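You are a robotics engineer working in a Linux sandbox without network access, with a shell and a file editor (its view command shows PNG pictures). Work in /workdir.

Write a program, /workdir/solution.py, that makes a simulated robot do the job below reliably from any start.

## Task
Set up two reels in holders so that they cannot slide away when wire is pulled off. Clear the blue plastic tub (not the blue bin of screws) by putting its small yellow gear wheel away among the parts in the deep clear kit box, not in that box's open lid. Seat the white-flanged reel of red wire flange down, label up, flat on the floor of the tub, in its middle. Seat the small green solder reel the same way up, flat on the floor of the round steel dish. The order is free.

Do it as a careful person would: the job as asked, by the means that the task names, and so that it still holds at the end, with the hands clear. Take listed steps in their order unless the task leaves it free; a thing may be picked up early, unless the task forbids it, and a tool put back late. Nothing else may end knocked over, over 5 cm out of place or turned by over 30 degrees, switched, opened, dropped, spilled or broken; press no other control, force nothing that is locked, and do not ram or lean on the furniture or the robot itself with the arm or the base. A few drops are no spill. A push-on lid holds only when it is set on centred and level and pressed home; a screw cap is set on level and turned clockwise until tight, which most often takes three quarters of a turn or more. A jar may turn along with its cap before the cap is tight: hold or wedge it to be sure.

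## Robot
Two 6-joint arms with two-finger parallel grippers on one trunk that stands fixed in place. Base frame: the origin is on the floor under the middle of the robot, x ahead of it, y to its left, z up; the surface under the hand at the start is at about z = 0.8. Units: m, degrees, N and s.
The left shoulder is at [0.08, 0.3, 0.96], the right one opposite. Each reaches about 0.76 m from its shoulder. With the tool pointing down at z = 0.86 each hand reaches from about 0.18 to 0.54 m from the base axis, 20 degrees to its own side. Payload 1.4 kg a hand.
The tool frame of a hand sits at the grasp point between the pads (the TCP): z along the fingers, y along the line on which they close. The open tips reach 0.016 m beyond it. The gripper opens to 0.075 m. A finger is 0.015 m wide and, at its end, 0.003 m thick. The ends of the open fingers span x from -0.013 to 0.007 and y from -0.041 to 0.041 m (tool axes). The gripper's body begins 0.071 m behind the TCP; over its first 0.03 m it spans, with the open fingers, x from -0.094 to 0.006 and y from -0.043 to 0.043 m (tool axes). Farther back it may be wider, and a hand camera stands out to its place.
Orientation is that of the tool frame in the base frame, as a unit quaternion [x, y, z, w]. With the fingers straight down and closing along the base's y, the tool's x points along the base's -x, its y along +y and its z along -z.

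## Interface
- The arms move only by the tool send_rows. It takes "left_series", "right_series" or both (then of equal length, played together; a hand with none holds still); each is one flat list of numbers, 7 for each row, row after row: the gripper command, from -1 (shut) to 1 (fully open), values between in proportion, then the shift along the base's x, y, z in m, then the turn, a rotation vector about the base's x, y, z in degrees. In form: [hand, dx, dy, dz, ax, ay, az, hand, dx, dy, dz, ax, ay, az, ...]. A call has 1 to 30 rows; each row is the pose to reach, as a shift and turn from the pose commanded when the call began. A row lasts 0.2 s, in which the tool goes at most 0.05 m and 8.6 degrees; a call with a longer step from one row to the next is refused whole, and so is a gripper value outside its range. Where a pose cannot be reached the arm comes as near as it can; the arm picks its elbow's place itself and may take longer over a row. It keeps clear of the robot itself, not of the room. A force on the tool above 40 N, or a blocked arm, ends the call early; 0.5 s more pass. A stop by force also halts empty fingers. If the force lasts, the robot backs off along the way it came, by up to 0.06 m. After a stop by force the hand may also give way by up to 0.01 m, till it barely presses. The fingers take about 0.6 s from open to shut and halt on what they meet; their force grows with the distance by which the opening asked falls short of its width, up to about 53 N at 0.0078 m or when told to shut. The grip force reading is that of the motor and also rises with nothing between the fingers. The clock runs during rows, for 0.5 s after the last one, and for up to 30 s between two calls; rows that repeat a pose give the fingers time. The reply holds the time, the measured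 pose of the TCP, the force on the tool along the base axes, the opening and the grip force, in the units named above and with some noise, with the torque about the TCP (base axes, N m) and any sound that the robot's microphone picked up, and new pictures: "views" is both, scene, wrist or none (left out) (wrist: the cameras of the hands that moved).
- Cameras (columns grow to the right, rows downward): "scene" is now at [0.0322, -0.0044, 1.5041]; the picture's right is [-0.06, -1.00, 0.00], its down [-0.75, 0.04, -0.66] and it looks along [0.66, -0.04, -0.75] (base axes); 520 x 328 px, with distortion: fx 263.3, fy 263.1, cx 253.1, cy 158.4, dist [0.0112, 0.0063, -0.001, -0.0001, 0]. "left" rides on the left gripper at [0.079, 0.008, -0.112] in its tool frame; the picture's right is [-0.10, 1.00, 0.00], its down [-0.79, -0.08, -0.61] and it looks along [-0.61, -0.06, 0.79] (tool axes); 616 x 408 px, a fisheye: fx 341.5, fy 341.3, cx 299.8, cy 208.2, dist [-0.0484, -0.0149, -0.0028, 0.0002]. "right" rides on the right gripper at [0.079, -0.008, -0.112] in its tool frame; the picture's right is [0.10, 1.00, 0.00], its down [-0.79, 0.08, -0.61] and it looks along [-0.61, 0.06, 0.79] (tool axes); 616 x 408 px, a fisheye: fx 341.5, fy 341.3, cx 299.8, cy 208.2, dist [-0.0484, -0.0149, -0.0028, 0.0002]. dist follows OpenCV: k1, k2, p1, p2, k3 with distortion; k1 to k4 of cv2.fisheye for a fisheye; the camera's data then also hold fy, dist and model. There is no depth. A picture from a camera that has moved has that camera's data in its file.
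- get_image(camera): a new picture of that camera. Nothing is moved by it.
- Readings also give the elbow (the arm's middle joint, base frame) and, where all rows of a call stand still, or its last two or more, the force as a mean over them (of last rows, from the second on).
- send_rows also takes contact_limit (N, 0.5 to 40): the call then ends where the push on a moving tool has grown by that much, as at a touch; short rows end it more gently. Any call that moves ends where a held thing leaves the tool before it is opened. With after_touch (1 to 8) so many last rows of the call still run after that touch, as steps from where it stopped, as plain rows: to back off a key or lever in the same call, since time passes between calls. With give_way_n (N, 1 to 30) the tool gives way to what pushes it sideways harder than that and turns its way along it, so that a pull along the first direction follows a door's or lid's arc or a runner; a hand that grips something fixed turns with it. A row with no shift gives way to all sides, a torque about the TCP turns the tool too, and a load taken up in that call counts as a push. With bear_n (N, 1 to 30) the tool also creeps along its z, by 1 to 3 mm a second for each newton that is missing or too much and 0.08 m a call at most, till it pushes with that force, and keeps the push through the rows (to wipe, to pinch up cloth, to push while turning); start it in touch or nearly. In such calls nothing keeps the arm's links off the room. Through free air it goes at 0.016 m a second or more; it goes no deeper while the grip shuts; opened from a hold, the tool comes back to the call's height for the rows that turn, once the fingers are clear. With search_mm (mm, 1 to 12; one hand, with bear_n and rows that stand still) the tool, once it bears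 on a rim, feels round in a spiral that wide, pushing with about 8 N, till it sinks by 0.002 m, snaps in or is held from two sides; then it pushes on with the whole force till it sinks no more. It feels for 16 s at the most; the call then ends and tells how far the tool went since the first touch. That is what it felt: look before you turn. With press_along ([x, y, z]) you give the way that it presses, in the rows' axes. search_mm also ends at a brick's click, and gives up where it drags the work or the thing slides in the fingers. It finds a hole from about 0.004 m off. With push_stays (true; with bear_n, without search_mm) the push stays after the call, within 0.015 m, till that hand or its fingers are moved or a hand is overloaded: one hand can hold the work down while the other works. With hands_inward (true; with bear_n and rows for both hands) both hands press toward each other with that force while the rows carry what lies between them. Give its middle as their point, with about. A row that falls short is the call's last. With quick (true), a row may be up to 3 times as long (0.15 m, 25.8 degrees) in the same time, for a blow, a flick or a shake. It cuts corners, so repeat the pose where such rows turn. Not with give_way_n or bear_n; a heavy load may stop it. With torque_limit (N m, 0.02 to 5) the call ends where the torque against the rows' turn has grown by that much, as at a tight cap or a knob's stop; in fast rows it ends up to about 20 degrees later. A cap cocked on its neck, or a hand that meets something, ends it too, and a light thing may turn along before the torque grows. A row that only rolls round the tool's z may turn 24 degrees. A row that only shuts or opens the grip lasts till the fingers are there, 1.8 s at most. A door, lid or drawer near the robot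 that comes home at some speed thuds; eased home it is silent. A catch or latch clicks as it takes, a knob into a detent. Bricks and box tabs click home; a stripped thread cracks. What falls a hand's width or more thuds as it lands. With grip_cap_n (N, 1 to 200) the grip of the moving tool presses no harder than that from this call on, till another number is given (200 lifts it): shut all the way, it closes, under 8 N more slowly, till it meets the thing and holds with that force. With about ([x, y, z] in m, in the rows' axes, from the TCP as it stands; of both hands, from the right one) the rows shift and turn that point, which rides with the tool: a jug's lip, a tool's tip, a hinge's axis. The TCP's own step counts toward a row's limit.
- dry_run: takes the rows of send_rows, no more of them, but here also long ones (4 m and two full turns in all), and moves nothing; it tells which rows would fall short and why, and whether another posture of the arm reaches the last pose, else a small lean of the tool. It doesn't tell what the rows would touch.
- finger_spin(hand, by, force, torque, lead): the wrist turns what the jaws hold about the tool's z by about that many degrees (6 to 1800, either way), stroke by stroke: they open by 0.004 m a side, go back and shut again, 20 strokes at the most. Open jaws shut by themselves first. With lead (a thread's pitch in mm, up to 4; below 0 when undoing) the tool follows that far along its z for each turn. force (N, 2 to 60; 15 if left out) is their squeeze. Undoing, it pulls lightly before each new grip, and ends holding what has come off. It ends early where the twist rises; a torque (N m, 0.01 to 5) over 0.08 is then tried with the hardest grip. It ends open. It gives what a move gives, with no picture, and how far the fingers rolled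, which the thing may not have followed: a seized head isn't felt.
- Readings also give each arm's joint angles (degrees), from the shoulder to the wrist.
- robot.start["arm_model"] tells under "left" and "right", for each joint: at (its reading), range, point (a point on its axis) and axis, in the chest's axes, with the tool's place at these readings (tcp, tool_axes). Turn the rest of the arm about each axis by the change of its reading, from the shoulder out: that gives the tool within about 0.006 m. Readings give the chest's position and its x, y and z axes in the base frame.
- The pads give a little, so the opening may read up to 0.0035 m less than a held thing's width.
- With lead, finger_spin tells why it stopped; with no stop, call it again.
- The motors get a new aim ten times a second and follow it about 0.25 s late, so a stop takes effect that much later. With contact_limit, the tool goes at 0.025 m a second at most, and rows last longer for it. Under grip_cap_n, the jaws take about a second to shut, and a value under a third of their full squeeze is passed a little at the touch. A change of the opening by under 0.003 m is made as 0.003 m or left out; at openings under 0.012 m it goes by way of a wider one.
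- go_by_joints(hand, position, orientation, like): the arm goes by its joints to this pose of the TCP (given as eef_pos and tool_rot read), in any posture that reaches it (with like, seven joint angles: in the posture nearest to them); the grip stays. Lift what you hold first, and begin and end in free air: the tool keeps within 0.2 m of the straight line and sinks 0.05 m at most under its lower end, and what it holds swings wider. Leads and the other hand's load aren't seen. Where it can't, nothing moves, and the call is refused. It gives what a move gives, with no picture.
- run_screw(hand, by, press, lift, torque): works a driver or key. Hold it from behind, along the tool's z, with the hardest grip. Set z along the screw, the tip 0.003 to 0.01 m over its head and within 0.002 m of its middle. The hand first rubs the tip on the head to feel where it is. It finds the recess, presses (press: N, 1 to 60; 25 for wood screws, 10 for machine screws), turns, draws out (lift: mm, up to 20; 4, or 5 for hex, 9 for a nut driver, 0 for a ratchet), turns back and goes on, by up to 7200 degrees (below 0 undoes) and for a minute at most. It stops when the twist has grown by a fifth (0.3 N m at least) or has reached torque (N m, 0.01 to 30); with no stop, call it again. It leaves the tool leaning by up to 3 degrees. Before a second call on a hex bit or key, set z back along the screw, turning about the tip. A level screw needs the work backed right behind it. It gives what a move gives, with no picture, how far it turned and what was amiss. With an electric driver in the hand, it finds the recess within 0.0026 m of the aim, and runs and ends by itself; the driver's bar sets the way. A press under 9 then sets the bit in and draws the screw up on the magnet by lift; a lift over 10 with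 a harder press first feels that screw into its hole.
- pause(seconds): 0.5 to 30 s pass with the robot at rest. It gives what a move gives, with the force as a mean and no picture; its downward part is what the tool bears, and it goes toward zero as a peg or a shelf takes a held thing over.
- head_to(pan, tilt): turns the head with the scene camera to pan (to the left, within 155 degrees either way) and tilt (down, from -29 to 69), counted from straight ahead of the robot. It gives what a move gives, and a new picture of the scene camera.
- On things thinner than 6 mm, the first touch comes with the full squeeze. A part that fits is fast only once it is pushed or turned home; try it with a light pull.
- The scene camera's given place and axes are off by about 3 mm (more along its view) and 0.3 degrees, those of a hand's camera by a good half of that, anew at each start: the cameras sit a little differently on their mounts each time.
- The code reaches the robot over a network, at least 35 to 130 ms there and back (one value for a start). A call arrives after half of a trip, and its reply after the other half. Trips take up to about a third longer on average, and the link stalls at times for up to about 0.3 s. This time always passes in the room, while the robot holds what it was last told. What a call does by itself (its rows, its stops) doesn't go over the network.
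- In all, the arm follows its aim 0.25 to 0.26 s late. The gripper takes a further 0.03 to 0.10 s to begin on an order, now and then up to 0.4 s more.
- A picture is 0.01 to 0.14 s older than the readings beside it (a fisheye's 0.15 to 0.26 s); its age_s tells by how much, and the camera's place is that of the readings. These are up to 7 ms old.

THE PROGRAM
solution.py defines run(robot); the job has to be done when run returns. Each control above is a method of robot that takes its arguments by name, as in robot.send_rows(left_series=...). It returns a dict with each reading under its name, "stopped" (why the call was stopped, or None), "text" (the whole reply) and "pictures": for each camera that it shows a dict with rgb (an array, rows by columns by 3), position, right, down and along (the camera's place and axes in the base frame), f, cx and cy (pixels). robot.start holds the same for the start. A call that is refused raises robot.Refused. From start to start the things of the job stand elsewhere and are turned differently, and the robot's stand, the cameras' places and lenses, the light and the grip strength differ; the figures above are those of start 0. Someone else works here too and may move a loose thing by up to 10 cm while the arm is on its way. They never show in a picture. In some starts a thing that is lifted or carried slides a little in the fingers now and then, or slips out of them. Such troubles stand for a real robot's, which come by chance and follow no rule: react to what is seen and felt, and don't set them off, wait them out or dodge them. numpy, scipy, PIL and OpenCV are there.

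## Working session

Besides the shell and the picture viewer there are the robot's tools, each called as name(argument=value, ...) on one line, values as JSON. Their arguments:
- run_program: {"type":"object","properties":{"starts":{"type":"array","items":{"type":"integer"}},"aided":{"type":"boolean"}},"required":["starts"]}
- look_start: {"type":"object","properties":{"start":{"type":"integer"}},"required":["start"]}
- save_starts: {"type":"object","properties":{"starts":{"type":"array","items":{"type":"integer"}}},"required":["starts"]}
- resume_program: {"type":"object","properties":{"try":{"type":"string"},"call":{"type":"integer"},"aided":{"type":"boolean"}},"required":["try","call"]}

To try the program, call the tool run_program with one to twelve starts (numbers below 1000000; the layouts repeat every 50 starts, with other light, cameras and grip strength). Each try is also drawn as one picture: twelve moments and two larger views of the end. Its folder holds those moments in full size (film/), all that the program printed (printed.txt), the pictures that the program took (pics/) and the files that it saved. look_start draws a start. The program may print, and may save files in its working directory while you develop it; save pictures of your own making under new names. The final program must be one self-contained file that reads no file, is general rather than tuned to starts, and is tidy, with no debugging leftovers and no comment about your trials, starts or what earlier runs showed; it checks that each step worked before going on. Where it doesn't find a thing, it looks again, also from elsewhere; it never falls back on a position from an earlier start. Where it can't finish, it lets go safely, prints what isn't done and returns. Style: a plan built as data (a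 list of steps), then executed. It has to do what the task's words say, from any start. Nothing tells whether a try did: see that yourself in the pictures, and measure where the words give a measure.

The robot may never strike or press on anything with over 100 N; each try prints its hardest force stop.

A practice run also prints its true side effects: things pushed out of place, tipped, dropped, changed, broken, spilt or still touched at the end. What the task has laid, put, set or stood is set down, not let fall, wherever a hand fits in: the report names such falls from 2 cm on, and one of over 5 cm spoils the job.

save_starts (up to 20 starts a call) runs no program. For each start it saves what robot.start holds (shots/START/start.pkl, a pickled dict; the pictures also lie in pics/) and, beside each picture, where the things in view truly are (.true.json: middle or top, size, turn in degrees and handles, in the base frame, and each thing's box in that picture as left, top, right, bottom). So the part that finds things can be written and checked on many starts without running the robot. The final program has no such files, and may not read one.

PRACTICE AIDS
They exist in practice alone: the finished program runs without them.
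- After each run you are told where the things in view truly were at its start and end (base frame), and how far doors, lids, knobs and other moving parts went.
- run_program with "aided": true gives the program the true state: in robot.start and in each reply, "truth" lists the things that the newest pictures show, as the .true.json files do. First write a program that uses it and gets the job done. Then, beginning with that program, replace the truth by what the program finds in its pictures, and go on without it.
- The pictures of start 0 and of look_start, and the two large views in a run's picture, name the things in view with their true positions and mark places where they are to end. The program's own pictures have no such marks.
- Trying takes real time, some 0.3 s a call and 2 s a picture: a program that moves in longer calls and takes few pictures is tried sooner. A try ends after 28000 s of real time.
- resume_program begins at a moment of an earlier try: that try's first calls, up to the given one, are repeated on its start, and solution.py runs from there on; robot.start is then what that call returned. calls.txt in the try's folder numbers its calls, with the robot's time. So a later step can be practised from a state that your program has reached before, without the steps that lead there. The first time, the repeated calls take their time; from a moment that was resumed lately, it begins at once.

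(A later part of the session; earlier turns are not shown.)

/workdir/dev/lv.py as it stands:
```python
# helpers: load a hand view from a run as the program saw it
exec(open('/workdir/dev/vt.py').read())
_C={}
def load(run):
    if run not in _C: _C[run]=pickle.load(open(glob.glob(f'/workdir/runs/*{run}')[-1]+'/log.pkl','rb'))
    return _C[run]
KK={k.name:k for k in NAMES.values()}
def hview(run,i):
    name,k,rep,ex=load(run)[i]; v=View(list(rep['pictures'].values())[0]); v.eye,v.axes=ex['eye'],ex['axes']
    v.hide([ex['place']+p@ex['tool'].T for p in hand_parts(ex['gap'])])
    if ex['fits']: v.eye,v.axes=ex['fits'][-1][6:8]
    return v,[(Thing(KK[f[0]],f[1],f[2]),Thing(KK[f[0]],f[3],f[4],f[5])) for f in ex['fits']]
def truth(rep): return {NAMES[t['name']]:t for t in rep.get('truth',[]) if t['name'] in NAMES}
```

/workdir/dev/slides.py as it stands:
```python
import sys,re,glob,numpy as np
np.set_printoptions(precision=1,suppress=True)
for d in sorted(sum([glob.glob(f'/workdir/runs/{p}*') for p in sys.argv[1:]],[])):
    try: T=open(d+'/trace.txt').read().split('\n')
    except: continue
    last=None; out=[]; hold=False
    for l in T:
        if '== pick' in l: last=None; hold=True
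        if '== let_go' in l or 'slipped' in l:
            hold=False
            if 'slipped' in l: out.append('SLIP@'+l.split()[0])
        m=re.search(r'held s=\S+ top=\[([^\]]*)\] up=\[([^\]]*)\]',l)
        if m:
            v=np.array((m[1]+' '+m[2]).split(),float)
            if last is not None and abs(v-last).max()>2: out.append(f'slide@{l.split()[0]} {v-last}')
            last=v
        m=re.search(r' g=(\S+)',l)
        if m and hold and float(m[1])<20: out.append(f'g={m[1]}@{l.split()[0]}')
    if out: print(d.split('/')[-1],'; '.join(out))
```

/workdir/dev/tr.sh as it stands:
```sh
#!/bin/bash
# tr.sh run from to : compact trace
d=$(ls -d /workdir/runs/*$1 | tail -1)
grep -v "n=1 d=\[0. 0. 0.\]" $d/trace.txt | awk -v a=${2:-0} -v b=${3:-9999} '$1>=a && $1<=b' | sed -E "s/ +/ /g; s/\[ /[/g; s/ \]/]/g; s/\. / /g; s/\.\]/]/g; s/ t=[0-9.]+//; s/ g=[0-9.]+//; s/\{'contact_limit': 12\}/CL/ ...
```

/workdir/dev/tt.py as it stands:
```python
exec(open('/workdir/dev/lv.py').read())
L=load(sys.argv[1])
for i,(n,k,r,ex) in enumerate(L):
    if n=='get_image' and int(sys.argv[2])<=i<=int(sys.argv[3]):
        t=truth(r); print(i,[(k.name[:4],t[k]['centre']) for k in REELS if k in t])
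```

run_program(starts=[14,18,19,20,21,22,23,24], aided=true)

```text
start 14: the program ran to its end; ended at 252 s after 241 calls; force stops 0; side effects: none; picture: runs/020_start14/film.png
truly, at the start (base frame, m): gear wheel middle [0.48, -0.08, 0.809], turned -180.0 degrees; deep kit box middle [0.714, -0.085, 0.827], turned 157.0 degrees; wire reel middle [0.319, -0.217, 0.822], turned -146.0 degrees; plastic cell tub middle [0.48, -0.08, 0.818], turned -180.0 degrees; solder reel middle [0.331, 0.168, 0.813], turned -146.0 degrees; dish top [0.531, 0.182, 0.814], turned -117.0 degrees; marker pen middle [0.33, -0.41, 0.809], turned -100.0 degrees; voltage knob middle [0.483, -0.427, 0.884], turned to 0.0 degrees (shut 0.0, open 270.0); output button middle [0.521, -0.379, 0.829], slid to -0.0 (shut 0.0, open 0.003); supply power button middle [0.54, -0.346, 0.829], slid to -0.0 (shut 0.0, open 0.003); steel parts dish middle [0.531, 0.182, 0.815], turned -117.0 degrees; cross screwdriver middle [0.558, 0.385, 0.815], turned -87.0 degrees; bench power supply middle [0.561, -0.42, 0.864], turned -120.0 degrees; hex key middle [0.607, 0.455, 0.802], turned -100.0 degrees; masking tape middle [0.4, -0.57, 0.812], turned -180.0 degrees; deep kit box catch middle [0.601, -0.084, 0.854], turned to 90.0 degrees (shut 0.0, open 90.0)
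truly, at the end (base frame, m): gear wheel middle [0.676, -0.096, 0.843], turned -174.0 degrees; deep kit box middle [0.714, -0.085, 0.827], turned 157.0 degrees; wire reel middle [0.479, -0.074, 0.826], turned -147.0 degrees; plastic cell tub middle [0.479, -0.074, 0.818], turned 180.0 degrees; solder reel middle [0.537, 0.184, 0.827], turned -144.0 degrees; dish top [0.531, 0.182, 0.814], turned -117.0 degrees; marker pen middle [0.33, -0.41, 0.809], turned -100.0 degrees; voltage knob middle [0.483, -0.427, 0.884], turned to 0.0 degrees (shut 0.0, open 270.0); masking tape middle [0.4, -0.57, 0.812], turned -180.0 degrees; output button middle [0.521, -0.379, 0.829], slid to -0.0 (shut 0.0, open 0.003); bench power supply middle [0.561, -0.42, 0.864], turned -120.0 degrees; supply power button middle [0.54, -0.346, 0.829], slid to -0.0 (shut 0.0, open 0.003); cross screwdriver middle [0.558, 0.385, 0.815], turned -87.0 degrees; wire offcut middle [0.382, -0.715, 0.802], turned -80.0 degrees; wire offcut middle [0.451, -0.692, 0.802], turned -150.0 degrees; hex key middle [0.607, 0.455, 0.802], turned -100.0 degrees
truly, parts that move: voltage knob turns from 0 (shut) to 270 (open) degrees: 0 at the start, 0 to 0 on the way, 0 at the end; output button slides from 0 (shut) to 3 (open) mm: -0 at the start, -0 to -0 on the way, -0 at the end; supply power button slides from 0 (shut) to 3 (open) mm: -0 at the start, -0 to -0 on the way, -0 at the end; deep kit box catch turns from 0 (shut) to 90 (open) degrees: 90 at the start, 90 to 90 on the way, 90 at the end; deep kit box catch turns from 0 (shut) to 90 (open) degrees: 90 at the start, 90 to 90 on the way, 90 at the end; deep kit box catch turns from 0 (shut) to 90 (open) degrees: 90 at the start, 90 to 90 on the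 way, 90 at the end; thumb stick turns from -25 (shut) to 25 (open) degrees: -0 at the start, -0 to -0 on the way, -0 at the end; servo horn turns from -90 (shut) to 90 (open) degrees: -0 at the start, -0 to -0 on the way, -0 at the end
100 wire reel in the tub, try 1: the wire reel slipped out of the fingers
241 all done

start 18: the program ran to its end; ended at 187 s after 188 calls; force stops 0; side effects: none; picture: runs/020_start18/film.png
truly, at the start (base frame, m): gear wheel middle [0.48, -0.08, 0.809], turned -180.0 degrees; deep kit box middle [0.714, -0.085, 0.827], turned 157.0 degrees; wire reel middle [0.334, -0.164, 0.822], turned 80.0 degrees; plastic cell tub middle [0.48, -0.08, 0.818], turned -180.0 degrees; solder reel middle [0.351, 0.073, 0.813], turned -4.0 degrees; dish top [0.433, 0.222, 0.814], turned -15.0 degrees; steel parts dish middle [0.433, 0.222, 0.815], turned -15.0 degrees; marker pen middle [0.33, -0.41, 0.809], turned -100.0 degrees; voltage knob middle [0.483, -0.427, 0.884], turned to 0.0 degrees (shut 0.0, open 270.0); supply power button middle [0.54, -0.346, 0.829], slid to -0.0 (shut 0.0, open 0.003); cross screwdriver middle [0.558, 0.385, 0.815], turned -87.0 degrees; bench power supply middle [0.561, -0.42, 0.864], turned -120.0 degrees; hex key middle [0.607, 0.455, 0.802], turned -100.0 degrees; masking tape middle [0.4, -0.57, 0.812], turned -180.0 degrees; deep kit box catch middle [0.601, -0.084, 0.854], turned to 90.0 degrees (shut 0.0, open 90.0); servo plug middle [0.616, -0.088, 0.857], turned 167.0 degrees
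truly, at the end (base frame, m): gear wheel middle [0.676, -0.096, 0.843], turned -177.0 degrees; deep kit box middle [0.714, -0.085, 0.827], turned 157.0 degrees; wire reel middle [0.48, -0.073, 0.826], turned 92.0 degrees; plastic cell tub middle [0.48, -0.074, 0.818], turned 180.0 degrees; solder reel middle [0.435, 0.225, 0.827], turned 13.0 degrees; dish top [0.433, 0.222, 0.814], turned -15.0 degrees; marker pen middle [0.33, -0.41, 0.809], turned -100.0 degrees; voltage knob middle [0.483, -0.427, 0.884], turned to 0.0 degrees (shut 0.0, open 270.0); masking tape middle [0.4, -0.57, 0.812], turned -180.0 degrees; output button middle [0.521, -0.379, 0.829], slid to -0.0 (shut 0.0, open 0.003); steel parts dish middle [0.433, 0.222, 0.815], turned -15.0 degrees; bench power supply middle [0.561, -0.42, 0.864], turned -120.0 degrees; supply power button middle [0.54, -0.346, 0.829], slid to -0.0 (shut 0.0, open 0.003); cross screwdriver middle [0.558, 0.385, 0.815], turned -87.0 degrees; wire offcut middle [0.382, -0.715, 0.802], turned -80.0 degrees; hex key middle [0.607, 0.455, 0.802], turned -100.0 degrees
truly, parts that move: voltage knob turns from 0 (shut) to 270 (open) degrees: 0 at the start, 0 to 0 on the way, 0 at the end; supply power button slides from 0 (shut) to 3 (open) mm: -0 at the start, -0 to -0 on the way, -0 at the end; deep kit box catch turns from 0 (shut) to 90 (open) degrees: 90 at the start, 90 to 90 on the way, 90 at the end; servo horn turns from -90 (shut) to 90 (open) degrees: -0 at the start, -0 to -0 on the way, -0 at the end; deep kit box catch turns from 0 (shut) to 90 (open) degrees: 90 at the start, 90 to 90 on the way, 90 at the end; deep kit box catch turns from 0 (shut) to 90 (open) degrees: 90 at the start, 90 to 90 on the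 way, 90 at the end; thumb stick turns from -25 (shut) to 25 (open) degrees: -0 at the start, -0 to -0 on the way, -0 at the end; output button slides from 0 (shut) to 3 (open) mm: -0 at the start, -0 to -0 on the way, -0 at the end
188 all done

start 19: the program ran to its end; ended at 202 s after 199 calls; force stops 0; side effects: none; picture: runs/020_start19/film.png
truly, at the start (base frame, m): gear wheel middle [0.53, -0.08, 0.809], turned -180.0 degrees; deep kit box middle [0.764, -0.085, 0.827], turned 157.0 degrees; wire reel middle [0.355, -0.234, 0.822], turned 94.0 degrees; plastic cell tub middle [0.53, -0.08, 0.818], turned -180.0 degrees; solder reel middle [0.409, 0.228, 0.813], turned -174.0 degrees; dish top [0.53, 0.171, 0.814], turned -76.0 degrees; marker pen middle [0.38, -0.41, 0.809], turned -100.0 degrees; voltage knob middle [0.533, -0.427, 0.884], turned to 0.0 degrees (shut 0.0, open 270.0); steel parts dish middle [0.53, 0.171, 0.815], turned -76.0 degrees; output button middle [0.571, -0.379, 0.829], slid to -0.0 (shut 0.0, open 0.003); supply power button middle [0.59, -0.346, 0.829], slid to -0.0 (shut 0.0, open 0.003); cross screwdriver middle [0.608, 0.385, 0.815], turned -87.0 degrees; bench power supply middle [0.611, -0.42, 0.864], turned -120.0 degrees; masking tape middle [0.45, -0.57, 0.812], turned -180.0 degrees; hex key middle [0.657, 0.455, 0.802], turned -100.0 degrees; deep kit box catch middle [0.651, -0.084, 0.854], turned to 90.0 degrees (shut 0.0, open 90.0)
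truly, at the end (base frame, m): gear wheel middle [0.73, -0.098, 0.843], turned -179.0 degrees; deep kit box middle [0.764, -0.085, 0.827], turned 157.0 degrees; wire reel middle [0.533, -0.073, 0.826], turned 113.0 degrees; plastic cell tub middle [0.532, -0.073, 0.818], turned 180.0 degrees; solder reel middle [0.532, 0.17, 0.827], turned -172.0 degrees; dish top [0.53, 0.171, 0.814], turned -76.0 degrees; marker pen middle [0.38, -0.41, 0.809], turned -100.0 degrees; voltage knob middle [0.533, -0.427, 0.884], turned to 0.0 degrees (shut 0.0, open 270.0); masking tape middle [0.45, -0.57, 0.812], turned -180.0 degrees; output button middle [0.571, -0.379, 0.829], slid to -0.0 (shut 0.0, open 0.003); bench power supply middle [0.611, -0.42, 0.864], turned -120.0 degrees; supply power button middle [0.59, -0.346, 0.829], slid to -0.0 (shut 0.0, open 0.003); wire offcut middle [0.432, -0.715, 0.802], turned -80.0 degrees; cross screwdriver middle [0.608, 0.385, 0.815], turned -87.0 degrees; steel parts dish middle [0.53, 0.171, 0.815], turned -76.0 degrees; hex key middle [0.657, 0.455, 0.802], turned -100.0 degrees
truly, parts that move: voltage knob turns from 0 (shut) to 270 (open) degrees: 0 at the start, 0 to 0 on the way, 0 at the end; output button slides from 0 (shut) to 3 (open) mm: -0 at the start, -0 to -0 on the way, -0 at the end; supply power button slides from 0 (shut) to 3 (open) mm: -0 at the start, -0 to -0 on the way, -0 at the end; deep kit box catch turns from 0 (shut) to 90 (open) degrees: 90 at the start, 90 to 90 on the way, 90 at the end; deep kit box catch turns from 0 (shut) to 90 (open) degrees: 90 at the start, 90 to 90 on the way, 90 at the end; deep kit box catch turns from 0 (shut) to 90 (open) degrees: 90 at the start, 90 to 90 on the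 way, 90 at the end; thumb stick turns from -25 (shut) to 25 (open) degrees: -0 at the start, -0 to -0 on the way, -0 at the end; servo horn turns from -90 (shut) to 90 (open) degrees: -0 at the start, -0 to -0 on the way, -0 at the end
199 all done

start 20: the program ran to its end; ended at 257 s after 251 calls; force stops 0; side effects: none; picture: runs/020_start20/film.png
truly, at the start (base frame, m): gear wheel middle [0.48, -0.08, 0.809], turned -180.0 degrees; deep kit box middle [0.714, -0.085, 0.827], turned 157.0 degrees; wire reel middle [0.498, -0.252, 0.822], turned 2.0 degrees; plastic cell tub middle [0.48, -0.08, 0.818], turned -180.0 degrees; solder reel middle [0.414, 0.19, 0.813], turned -44.0 degrees; dish top [0.511, 0.055, 0.814], turned -88.0 degrees; marker pen middle [0.33, -0.41, 0.809], turned -100.0 degrees; voltage knob middle [0.483, -0.427, 0.884], turned to 0.0 degrees (shut 0.0, open 270.0); supply power button middle [0.54, -0.346, 0.829], slid to -0.0 (shut 0.0, open 0.003); cross screwdriver middle [0.558, 0.385, 0.815], turned -87.0 degrees; bench power supply middle [0.561, -0.42, 0.864], turned -120.0 degrees; hex key middle [0.607, 0.455, 0.802], turned -100.0 degrees; steel parts dish middle [0.511, 0.055, 0.815], turned -88.0 degrees; masking tape middle [0.4, -0.57, 0.812], turned -180.0 degrees; deep kit box catch middle [0.601, -0.084, 0.854], turned to 90.0 degrees (shut 0.0, open 90.0); servo plug middle [0.616, -0.088, 0.857], turned 167.0 degrees
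truly, at the end (base frame, m): gear wheel middle [0.675, -0.093, 0.843], turned -171.0 degrees; deep kit box middle [0.714, -0.085, 0.827], turned 157.0 degrees; wire reel middle [0.479, -0.072, 0.826], turned 5.0 degrees; plastic cell tub middle [0.478, -0.073, 0.818], turned 180.0 degrees; solder reel middle [0.511, 0.054, 0.827], turned -47.0 degrees; dish top [0.511, 0.055, 0.814], turned -88.0 degrees; marker pen middle [0.33, -0.41, 0.809], turned -100.0 degrees; voltage knob middle [0.483, -0.427, 0.884], turned to 0.0 degrees (shut 0.0, open 270.0); masking tape middle [0.4, -0.57, 0.812], turned -180.0 degrees; output button middle [0.521, -0.379, 0.829], slid to -0.0 (shut 0.0, open 0.003); bench power supply middle [0.561, -0.42, 0.864], turned -120.0 degrees; supply power button middle [0.54, -0.346, 0.829], slid to -0.0 (shut 0.0, open 0.003); cross screwdriver middle [0.558, 0.385, 0.815], turned -87.0 degrees; wire offcut middle [0.382, -0.715, 0.802], turned -80.0 degrees; wire offcut middle [0.451, -0.692, 0.802], turned -150.0 degrees; hex key middle [0.607, 0.455, 0.802], turned -100.0 degrees
truly, parts that move: voltage knob turns from 0 (shut) to 270 (open) degrees: 0 at the start, 0 to 0 on the way, 0 at the end; supply power button slides from 0 (shut) to 3 (open) mm: -0 at the start, -0 to -0 on the way, -0 at the end; deep kit box catch turns from 0 (shut) to 90 (open) degrees: 90 at the start, 90 to 90 on the way, 90 at the end; servo horn turns from -90 (shut) to 90 (open) degrees: -0 at the start, -0 to -0 on the way, -0 at the end; output button slides from 0 (shut) to 3 (open) mm: -0 at the start, -0 to -0 on the way, -0 at the end; deep kit box catch turns from 0 (shut) to 90 (open) degrees: 90 at the start, 90 to 90 on the way, 90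 at the end; deep kit box catch turns from 0 (shut) to 90 (open) degrees: 90 at the start, 90 to 90 on the way, 90 at the end; thumb stick turns from -25 (shut) to 25 (open) degrees: -0 at the start, -0 to -0 on the way, -0 at the end
171 solder reel in the dish, try 1: the solder reel slipped out of the fingers
251 all done

start 21: the program ran to its end; ended at 207 s after 200 calls; force stops 0; side effects: none; picture: runs/020_start21/film.png
truly, at the start (base frame, m): gear wheel middle [0.53, -0.08, 0.809], turned -180.0 degrees; deep kit box middle [0.764, -0.085, 0.827], turned 157.0 degrees; wire reel middle [0.446, -0.235, 0.822], turned 65.0 degrees; plastic cell tub middle [0.53, -0.08, 0.818], turned -180.0 degrees; solder reel middle [0.42, 0.066, 0.813], turned -143.0 degrees; dish top [0.57, 0.192, 0.814], turned -96.0 degrees; marker pen middle [0.38, -0.41, 0.809], turned -100.0 degrees; voltage knob middle [0.533, -0.427, 0.884], turned to 0.0 degrees (shut 0.0, open 270.0); output button middle [0.571, -0.379, 0.829], slid to -0.0 (shut 0.0, open 0.003); supply power button middle [0.59, -0.346, 0.829], slid to -0.0 (shut 0.0, open 0.003); steel parts dish middle [0.57, 0.192, 0.815], turned -96.0 degrees; cross screwdriver middle [0.608, 0.385, 0.815], turned -87.0 degrees; bench power supply middle [0.611, -0.42, 0.864], turned -120.0 degrees; masking tape middle [0.45, -0.57, 0.812], turned -180.0 degrees; hex key middle [0.657, 0.455, 0.802], turned -100.0 degrees; deep kit box catch middle [0.651, -0.084, 0.854], turned to 90.0 degrees (shut 0.0, open 90.0)
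truly, at the end (base frame, m): gear wheel middle [0.731, -0.091, 0.843], turned -178.0 degrees; deep kit box middle [0.764, -0.085, 0.827], turned 157.0 degrees; wire reel middle [0.532, -0.073, 0.826], turned 86.0 degrees; plastic cell tub middle [0.531, -0.074, 0.818], turned 180.0 degrees; solder reel middle [0.574, 0.195, 0.827], turned -111.0 degrees; dish top [0.57, 0.192, 0.814], turned -96.0 degrees; marker pen middle [0.38, -0.41, 0.809], turned -100.0 degrees; voltage knob middle [0.533, -0.427, 0.884], turned to 0.0 degrees (shut 0.0, open 270.0); masking tape middle [0.45, -0.57, 0.812], turned -180.0 degrees; output button middle [0.571, -0.379, 0.829], slid to -0.0 (shut 0.0, open 0.003); supply power button middle [0.59, -0.346, 0.829], slid to -0.0 (shut 0.0, open 0.003); bench power supply middle [0.611, -0.42, 0.864], turned -120.0 degrees; cross screwdriver middle [0.608, 0.385, 0.815], turned -87.0 degrees; wire offcut middle [0.432, -0.715, 0.802], turned -80.0 degrees; steel parts dish middle [0.57, 0.192, 0.815], turned -96.0 degrees; hex key middle [0.657, 0.455, 0.802], turned -100.0 degrees
truly, parts that move: voltage knob turns from 0 (shut) to 270 (open) degrees: 0 at the start, 0 to 0 on the way, 0 at the end; output button slides from 0 (shut) to 3 (open) mm: -0 at the start, -0 to -0 on the way, -0 at the end; supply power button slides from 0 (shut) to 3 (open) mm: -0 at the start, -0 to -0 on the way, -0 at the end; deep kit box catch turns from 0 (shut) to 90 (open) degrees: 90 at the start, 90 to 90 on the way, 90 at the end; deep kit box catch turns from 0 (shut) to 90 (open) degrees: 90 at the start, 90 to 90 on the way, 90 at the end; deep kit box catch turns from 0 (shut) to 90 (open) degrees: 90 at the start, 90 to 90 on the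 way, 90 at the end; thumb stick turns from -25 (shut) to 25 (open) degrees: -0 at the start, -0 to -0 on the way, -0 at the end; servo horn turns from -90 (shut) to 90 (open) degrees: -0 at the start, -0 to -0 on the way, -0 at the end
200 all done

start 22: the program ran to its end; ended at 238 s after 223 calls; force stops 0; side effects: none; picture: runs/020_start22/film.png
truly, at the start (base frame, m): gear wheel middle [0.53, -0.13, 0.809], turned -180.0 degrees; deep kit box middle [0.764, -0.135, 0.827], turned 157.0 degrees; wire reel middle [0.441, -0.295, 0.822], turned -1.0 degrees; plastic cell tub middle [0.53, -0.13, 0.818], turned -180.0 degrees; solder reel middle [0.43, 0.172, 0.813], turned 128.0 degrees; dish top [0.489, 0.027, 0.814], turned 73.0 degrees; marker pen middle [0.38, -0.46, 0.809], turned -100.0 degrees; supply power button middle [0.59, -0.396, 0.829], slid to -0.0 (shut 0.0, open 0.003); output button middle [0.571, -0.429, 0.829], slid to -0.0 (shut 0.0, open 0.003); voltage knob middle [0.533, -0.477, 0.884], turned to 0.0 degrees (shut 0.0, open 270.0); cross screwdriver middle [0.608, 0.335, 0.815], turned -87.0 degrees; hex key middle [0.657, 0.405, 0.802], turned -100.0 degrees; bench power supply middle [0.611, -0.47, 0.864], turned -120.0 degrees; steel parts dish middle [0.489, 0.027, 0.815], turned 73.0 degrees; deep kit box catch middle [0.651, -0.134, 0.854], turned to 90.0 degrees (shut 0.0, open 90.0); servo plug middle [0.666, -0.138, 0.857], turned 167.0 degrees
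truly, at the end (base frame, m): gear wheel middle [0.729, -0.146, 0.843], turned -167.0 degrees; deep kit box middle [0.764, -0.135, 0.827], turned 157.0 degrees; wire reel middle [0.534, -0.125, 0.826], turned 25.0 degrees; plastic cell tub middle [0.531, -0.125, 0.818], turned 180.0 degrees; solder reel middle [0.491, 0.024, 0.827], turned 119.0 degrees; dish top [0.489, 0.027, 0.814], turned 73.0 degrees; marker pen middle [0.38, -0.46, 0.809], turned -100.0 degrees; voltage knob middle [0.533, -0.477, 0.884], turned to 0.0 degrees (shut 0.0, open 270.0); masking tape middle [0.45, -0.62, 0.812], turned -180.0 degrees; output button middle [0.571, -0.429, 0.829], slid to -0.0 (shut 0.0, open 0.003); supply power button middle [0.59, -0.396, 0.829], slid to -0.0 (shut 0.0, open 0.003); bench power supply middle [0.611, -0.47, 0.864], turned -120.0 degrees; cross screwdriver middle [0.608, 0.335, 0.815], turned -87.0 degrees; wire offcut middle [0.432, -0.765, 0.802], turned -80.0 degrees; hex key middle [0.657, 0.405, 0.802], turned -100.0 degrees
truly, parts that move: supply power button slides from 0 (shut) to 3 (open) mm: -0 at the start, -0 to -0 on the way, -0 at the end; output button slides from 0 (shut) to 3 (open) mm: -0 at the start, -0 to -0 on the way, -0 at the end; voltage knob turns from 0 (shut) to 270 (open) degrees: 0 at the start, 0 to 0 on the way, 0 at the end; deep kit box catch turns from 0 (shut) to 90 (open) degrees: 90 at the start, 90 to 90 on the way, 90 at the end; deep kit box catch turns from 0 (shut) to 90 (open) degrees: 90 at the start, 90 to 90 on the way, 90 at the end; deep kit box catch turns from 0 (shut) to 90 (open) degrees: 90 at the start, 90 to 90 on the way, 90 at the end; thumb stick turns from -25 (shut) to 25 (open)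 degrees: -0 at the start, -0 to -0 on the way, -0 at the end; servo horn turns from -90 (shut) to 90 (open) degrees: -0 at the start, -0 to -0 on the way, -0 at the end
223 all done

start 23: the program ran to its end; ended at 205 s after 190 calls; force stops 0; side effects: none; picture: runs/020_start23/film.png
truly, at the start (base frame, m): gear wheel middle [0.48, -0.08, 0.809], turned -180.0 degrees; deep kit box middle [0.714, -0.085, 0.827], turned 157.0 degrees; wire reel middle [0.366, -0.232, 0.822], turned -81.0 degrees; plastic cell tub middle [0.48, -0.08, 0.818], turned -180.0 degrees; solder reel middle [0.447, 0.239, 0.813], turned -165.0 degrees; dish top [0.423, 0.095, 0.814], turned -156.0 degrees; marker pen middle [0.33, -0.41, 0.809], turned -100.0 degrees; voltage knob middle [0.483, -0.427, 0.884], turned to 0.0 degrees (shut 0.0, open 270.0); supply power button middle [0.54, -0.346, 0.829], slid to -0.0 (shut 0.0, open 0.003); cross screwdriver middle [0.558, 0.385, 0.815], turned -87.0 degrees; bench power supply middle [0.561, -0.42, 0.864], turned -120.0 degrees; steel parts dish middle [0.423, 0.095, 0.815], turned -156.0 degrees; hex key middle [0.607, 0.455, 0.802], turned -100.0 degrees; masking tape middle [0.4, -0.57, 0.812], turned -180.0 degrees; deep kit box catch middle [0.601, -0.084, 0.854], turned to 90.0 degrees (shut 0.0, open 90.0); servo plug middle [0.616, -0.088, 0.857], turned 167.0 degrees
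truly, at the end (base frame, m): gear wheel middle [0.676, -0.097, 0.843], turned -168.0 degrees; deep kit box middle [0.714, -0.085, 0.827], turned 157.0 degrees; wire reel middle [0.48, -0.073, 0.826], turned -60.0 degrees; plastic cell tub middle [0.479, -0.074, 0.818], turned 179.0 degrees; solder reel middle [0.439, 0.093, 0.827], turned 152.0 degrees; dish top [0.423, 0.095, 0.814], turned -156.0 degrees; marker pen middle [0.33, -0.41, 0.809], turned -100.0 degrees; voltage knob middle [0.483, -0.427, 0.884], turned to 0.0 degrees (shut 0.0, open 270.0); masking tape middle [0.4, -0.57, 0.812], turned -180.0 degrees; output button middle [0.521, -0.379, 0.829], slid to -0.0 (shut 0.0, open 0.003); bench power supply middle [0.561, -0.42, 0.864], turned -120.0 degrees; cross screwdriver middle [0.558, 0.385, 0.815], turned -87.0 degrees; wire offcut middle [0.382, -0.715, 0.802], turned -80.0 degrees; hex key middle [0.607, 0.455, 0.802], turned -100.0 degrees; wire offcut middle [0.451, -0.692, 0.802], turned -150.0 degrees; steel parts dish middle [0.423, 0.095, 0.815], turned -156.0 degrees
truly, parts that move: voltage knob turns from 0 (shut) to 270 (open) degrees: 0 at the start, 0 to 0 on the way, 0 at the end; supply power button slides from 0 (shut) to 3 (open) mm: -0 at the start, -0 to -0 on the way, -0 at the end; deep kit box catch turns from 0 (shut) to 90 (open) degrees: 90 at the start, 90 to 90 on the way, 90 at the end; servo horn turns from -90 (shut) to 90 (open) degrees: -0 at the start, -0 to -0 on the way, -0 at the end; deep kit box catch turns from 0 (shut) to 90 (open) degrees: 90 at the start, 90 to 90 on the way, 90 at the end; deep kit box catch turns from 0 (shut) to 90 (open) degrees: 90 at the start, 90 to 90 on the way, 90 at the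 end; thumb stick turns from -25 (shut) to 25 (open) degrees: -0 at the start, -0 to -0 on the way, 0 at the end; output button slides from 0 (shut) to 3 (open) mm: -0 at the start, -0 to -0 on the way, -0 at the end
163 solder reel in the dish, try 1: the solder reel slipped out of the fingers
190 all done

start 24: the program ran to its end; ended at 207 s after 208 calls; force stops 0; side effects: none; picture: runs/020_start24/film.png
truly, at the start (base frame, m): gear wheel middle [0.48, -0.08, 0.809], turned -180.0 degrees; deep kit box middle [0.714, -0.085, 0.827], turned 157.0 degrees; wire reel middle [0.424, -0.251, 0.822], turned -124.0 degrees; plastic cell tub middle [0.48, -0.08, 0.818], turned -180.0 degrees; solder reel middle [0.367, 0.308, 0.813], turned 64.0 degrees; dish top [0.379, 0.159, 0.814], turned -150.0 degrees; marker pen middle [0.33, -0.41, 0.809], turned -100.0 degrees; voltage knob middle [0.483, -0.427, 0.884], turned to 0.0 degrees (shut 0.0, open 270.0); supply power button middle [0.54, -0.346, 0.829], slid to -0.0 (shut 0.0, open 0.003); steel parts dish middle [0.379, 0.159, 0.815], turned -150.0 degrees; cross screwdriver middle [0.558, 0.385, 0.815], turned -87.0 degrees; bench power supply middle [0.561, -0.42, 0.864], turned -120.0 degrees; hex key middle [0.607, 0.455, 0.802], turned -100.0 degrees; masking tape middle [0.4, -0.57, 0.812], turned -180.0 degrees; deep kit box catch middle [0.601, -0.084, 0.854], turned to 90.0 degrees (shut 0.0, open 90.0); servo plug middle [0.616, -0.088, 0.857], turned 167.0 degrees
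truly, at the end (base frame, m): gear wheel middle [0.676, -0.097, 0.843], turned -176.0 degrees; deep kit box middle [0.714, -0.085, 0.827], turned 157.0 degrees; wire reel middle [0.481, -0.073, 0.826], turned -88.0 degrees; plastic cell tub middle [0.48, -0.073, 0.818], turned 180.0 degrees; solder reel middle [0.382, 0.157, 0.827], turned 34.0 degrees; dish top [0.379, 0.159, 0.814], turned -150.0 degrees; marker pen middle [0.33, -0.41, 0.809], turned -100.0 degrees; voltage knob middle [0.483, -0.427, 0.884], turned to 0.0 degrees (shut 0.0, open 270.0); masking tape middle [0.4, -0.57, 0.812], turned -180.0 degrees; output button middle [0.521, -0.379, 0.829], slid to -0.0 (shut 0.0, open 0.003); bench power supply middle [0.561, -0.42, 0.864], turned -120.0 degrees; supply power button middle [0.54, -0.346, 0.829], slid to -0.0 (shut 0.0, open 0.003); steel parts dish middle [0.379, 0.159, 0.815], turned -150.0 degrees; cross screwdriver middle [0.558, 0.385, 0.815], turned -87.0 degrees; wire offcut middle [0.382, -0.715, 0.802], turned -80.0 degrees; hex key middle [0.607, 0.455, 0.802], turned -100.0 degrees
truly, parts that move: voltage knob turns from 0 (shut) to 270 (open) degrees: 0 at the start, 0 to 0 on the way, 0 at the end; supply power button slides from 0 (shut) to 3 (open) mm: -0 at the start, -0 to -0 on the way, -0 at the end; deep kit box catch turns from 0 (shut) to 90 (open) degrees: 90 at the start, 90 to 90 on the way, 90 at the end; servo horn turns from -90 (shut) to 90 (open) degrees: -0 at the start, -0 to -0 on the way, -0 at the end; deep kit box catch turns from 0 (shut) to 90 (open) degrees: 90 at the start, 90 to 90 on the way, 90 at the end; deep kit box catch turns from 0 (shut) to 90 (open) degrees: 90 at the start, 90 to 90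 on the way, 90 at the end; thumb stick turns from -25 (shut) to 25 (open) degrees: -0 at the start, -0 to -0 on the way, -0 at the end; output button slides from 0 (shut) to 3 (open) mm: -0 at the start, -0 to -0 on the way, -0 at the end
208 all done
```

```bash
cd /workdir; rm -rf tmp/sol_020; cp -r sol tmp/sol_020; python3 dev/slides.py 020; W=150 dev/tr.sh 020_start23 150 190 | cut -c1-150; python3 dev/tt.py 020_start23 140 190
```

```text
020_start14 slide@42 [ 4.1 -0.4 -3.6 10.  -0.7 -1.1]; slide@53 [ 2.9  1.6 -2.6  7.3  5.1  0.6]; g=1.6@99; SLIP@100
020_start18 slide@40 [ 4.5 -0.2 -4.  11.2 -0.1 -1.2]
020_start19 slide@44 [ 3.4  0.5 -2.3  8.1  1.9 -2.2]; slide@108 [ 2.3  0.3 -1.   0.  -0.5  0. ]
020_start20 slide@42 [ 4.3 -0.6 -3.9 10.2 -0.6 -1.2]; slide@55 [ 2.6  1.4 -2.2  6.7  3.3  0.4]; SLIP@171
020_start21 g=1.1@33
020_start22 slide@41 [ 5.  -0.2 -2.8 11.3 -0.6 -3.2]
020_start23 slide@40 [ 1.4  0.3 -2.   2.2  2.  -0.2]; slide@54 [ 0.3 -0.4 -0.4 -1.2 -2.6  0.1]; SLIP@163
020_start24 slide@43 [ 5.1 -0.5 -3.7 11.2  0.2 -2.2]; slide@52 [ 2.5  0.9 -2.   6.2  3.6 -0.1]
151 see solder reel s=0.79/0.77 at=[447.9 240.7 796.3] moved=[0 1 0.6] skew=[-1.1 -2 0.3] tit=[-4 0.9 -4.5]
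151 == pick
152 l n=3 d=[0 0 0] w=[0 0 0] err=[0 0.1 0] at=[445.1 240.3 817.3] F=[-1.5 -0.5 1] gap=50.2 
153 l n=1 d=[0 0 6] w=[0 0 0] err=[-0.8 -0.7 -5.4] at=[444.3 239.6 817.9] F=[2.7 0.4 -1.3] gap=50.2 
154 l n=1 d=[0.5 0.4 6] w=[-0 -0.2 0.1] err=[-3.2 0.5 -5.4] at=[441.6 240.5 818.5] F=[-0.3 0.2 -2.4] gap=50.2 
155 l n=1 d=[2.1 -0.1 6] w=[-0.1 -0.7 0] err=[-3.1 0.3 -2.2] at=[440.6 240.7 822.3] F=[-1.3 0.4 -3.2] gap=50.2 
156 l n=1 d=[2.7 -0.2 6] w=[-0.1 -0.7 -0] err=[0.5 -0.1 0.6] at=[443.8 240.4 828.9] F=[2.5 -0.3 -2.7] gap=50.2 
158 held s=0.77 top=[-3.5 -0 -4.9] up=[-14.5 -0.1 -55.4] foot=[445.7 240.2 808] lean=0.7
158 == carry
158 best_release left cost=0.7 head=-30 tilt=15 roll=-0
159 l n=1 d=[0 0 6] w=[0 0 0] err=[-0.3 0.1 -0.4] at=[443.5 240.5 834.4] F=[-1 -0.6 -3.6] gap=50.2 
160 l n=1 d=[0.2 -0.1 10] w=[0 0 0] err=[0.3 -0.2 0.5] at=[444 240.2 844.9] F=[-0.3 -0.6 -3.7] gap=50.2 
161 l n=1 d=[-0.1 0.1 10] w=[-0 0.1 0.1] err=[-0.1 0.1 -0.4] at=[443.8 240.4 854.5] F=[-2 -0.5 -2.2] gap=50.2 
162 l n=1 d=[0 0 10] w=[0 0 0] err=[0.4 -1.1 0] at=[444.2 239.3 864.5] F=[0 -0.4 -4.3] gap=50.2 
163 l n=10 d=[-23.1 -143.3 -1.7] w=[-0.5 -0.4 -20] err=[4.6 2.1 12.2] at=[425.7 98.1 875] F=[0.5 0.1 1.6] gap=0.0 stopped in row 10 (left hand): the h
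163 !! solder reel in the dish, try 1: the solder reel slipped out of the fingers
164 l n=1 d=[0 0 6] w=[0 0 0] err=[-2 1.7 -4.7] at=[423.7 99.8 876.3] F=[-2 1 -1.7] gap=0.0 
165 l n=1 d=[1.2 -1 6] w=[-0.3 -0.4 -0] err=[-0.1 -0.1 -3] at=[424.8 98.7 879.3] F=[1.7 0.4 -1.7] gap=0.0 
166 l n=1 d=[0.5 -0.4 6] w=[-0.2 -0.3 0] err=[0.2 -0.2 -1.5] at=[425.5 98.1 883.8] F=[-2.4 0.9 -3] gap=0.0 
167 l n=1 d=[0.1 0 10] w=[-0.2 -0.3 0] err=[0.3 -0.3 2.4] at=[425.9 97.8 896.2] F=[-4 2.6 -2.7] gap=0.0 
168 l n=1 d=[-0.1 0.2 10] w=[0.1 0.2 -0] err=[-0.8 0.2 -2] at=[425 98.2 904.2] F=[-2.8 2.4 -2.4] gap=0.0 
169 l n=1 d=[0.4 -0.1 10] w=[0 0.1 -0] err=[1 0.4 2] at=[426.4 98.5 916.2] F=[-1.9 1.3 -2.3] gap=0.0 
170 l n=1 d=[-0.4 -0.2 10] w=[0.1 -0.1 0] err=[0.8 -0.9 0] at=[426.8 97.4 926.2] F=[2.7 -0.7 -1.3] gap=0.0 
171 l n=1 d=[-0.7 0.4 7.8] w=[0.1 0.1 0] err=[-0.4 0.4 -1.2] at=[425.7 98.2 932.8] F=[-0.1 0.1 -2] gap=0.0 
172 l n=15 d=[-165.7 321.8 87.3] w=[0.7 6.6 48.9] err=[-0.2 -2.1 8.2] at=[259.8 417.9 1028.3] F=[-3.3 -2.2 -2.7] gap=0.0 
173 SURVEY power supply [564.1 -417.9 800] 0.86; kit box [701 -80.8 813.6] 0.65; tub [479.1 -72.1 803.7] 0.76; dish [423 95 800] 0.48; solder reel [43
173 == search
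173 == peek
174 l n=14 d=[142 -298.1 -109.2] w=[-0.3 0.8 -50] err=[0.4 2.5 0.5] at=[402.2 122.3 919.6] F=[-4.2 2.8 -0.7] gap=75.1 
176 see dish s=0.61/0.00 at=[424 98 797.2] moved=[1 3 -2.8] skew=[-1.1 -2 0.3] tit=[-14.3 -10.3 96.5]
176 == set_right
176 == inspect
176 == peek
177 l n=4 d=[15 -21.7 -29.7] w=[-0 -10.7 -0.1] err=[0.5 -0.5 -5.2] at=[417.7 100.1 884.8] F=[3.2 -3 0.4] gap=75.1 
179 see dish s=0.58/0.00 at=[427 99 794.4] moved=[3 1 -2.8] skew=[-1.1 -2 0.3] tit=[10.8 -1.4 60.3]
179 see solder reel s=0.79/0.90 at=[441.1 97 810] moved=[-1.3 0.7 2.2] lean=0.3 skew=[-1.1 -2 0.3] tit=[-5.3 4.7 53.5]
181 INSPECT mid=[441.1 97 823.2] up=[0 0 100]
181 == approach
181 best_grasp left cost=1.3 head=-33 tilt=15 roll=0
181 best_grasp right cost=1.6 head=41 tilt=25 roll=-0
182 l n=1 d=[0 0 6] w=[0 0 0] err=[-1.3 0.9 -4.5] at=[416.2 101 886.4] F=[-0.3 -0.8 -2.4] gap=64.0 
183 l n=1 d=[0.8 -0.5 5.5] w=[0.1 -0.1 0] err=[0.2 -0.3 -0.2] at=[417.2 100.2 891.7] F=[-0.3 0.2 -2.5] gap=64.0 
184 l n=3 d=[16 1.9 1.3] w=[-2.4 5.3 -3] err=[0.8 -2 9.5] at=[434 100.1 902.5] F=[-4.5 2.1 -1.4] gap=64.0 
186 see dish s=0.50/0.00 at=[430 98 791.6] moved=[3 -1 -2.8] skew=[-1.1 -2 0.3] tit=[24.7 -4.8 77]
186 see solder reel s=0.74/0.91 at=[441 97.7 810.4] moved=[-3 1.7 3.2] lean=0.1 skew=[-1.1 -2 0.3] tit=[11.3 1 65.2]
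186 best_grasp left cost=0.9 head=-33 tilt=15 roll=-0
186 == check
188 see dish s=0.49/0.00 at=[429 99 794.4] moved=[-1 1 2.8] skew=[-1.1 -2 0.3] tit=[25.3 -4.5 73.9]
188 see solder reel s=0.74/0.90 at=[441 97.6 810.3] moved=[0.9 -1.1 -2.9] lean=0.1 skew=[-1.1 -2 0.3] tit=[11.5 0.9 65.2]
189 l n=15 d=[-174.1 319.9 117.6] w=[0.1 6.4 52.7] err=[0.9 -0.5 -0.3] at=[260.9 419.5 1019.8] F=[-2.4 -2.7 -1.6] gap=64.0 
190 SURVEY power supply [563.9 -417.6 800] 0.86; kit box [701.5 -81.1 813.6] 0.67; tub [478.9 -71.8 803.7] 0.76; dish [423 95 800] 0.47; solder reel [
190 !! all done
145 [('wire', [0.48, -0.073, 0.826]), ('sold', [0.447, 0.239, 0.813])]
151 [('wire', [0.48, -0.073, 0.826]), ('sold', [0.447, 0.239, 0.813])]
158 [('wire', [0.48, -0.073, 0.826]), ('sold', [0.445, 0.239, 0.824])]
176 [('wire', [0.48, -0.073, 0.826]), ('sold', [0.439, 0.093, 0.827])]
179 [('wire', [0.48, -0.073, 0.826]), ('sold', [0.439, 0.093, 0.827])]
181 [('wire', [0.48, -0.073, 0.826]), ('sold', [0.439, 0.093, 0.827])]
186 [('wire', [0.48, -0.073, 0.826]), ('sold', [0.439, 0.093, 0.827])]
188 [('wire', [0.48, -0.073, 0.826]), ('sold', [0.439, 0.093, 0.827])]
```

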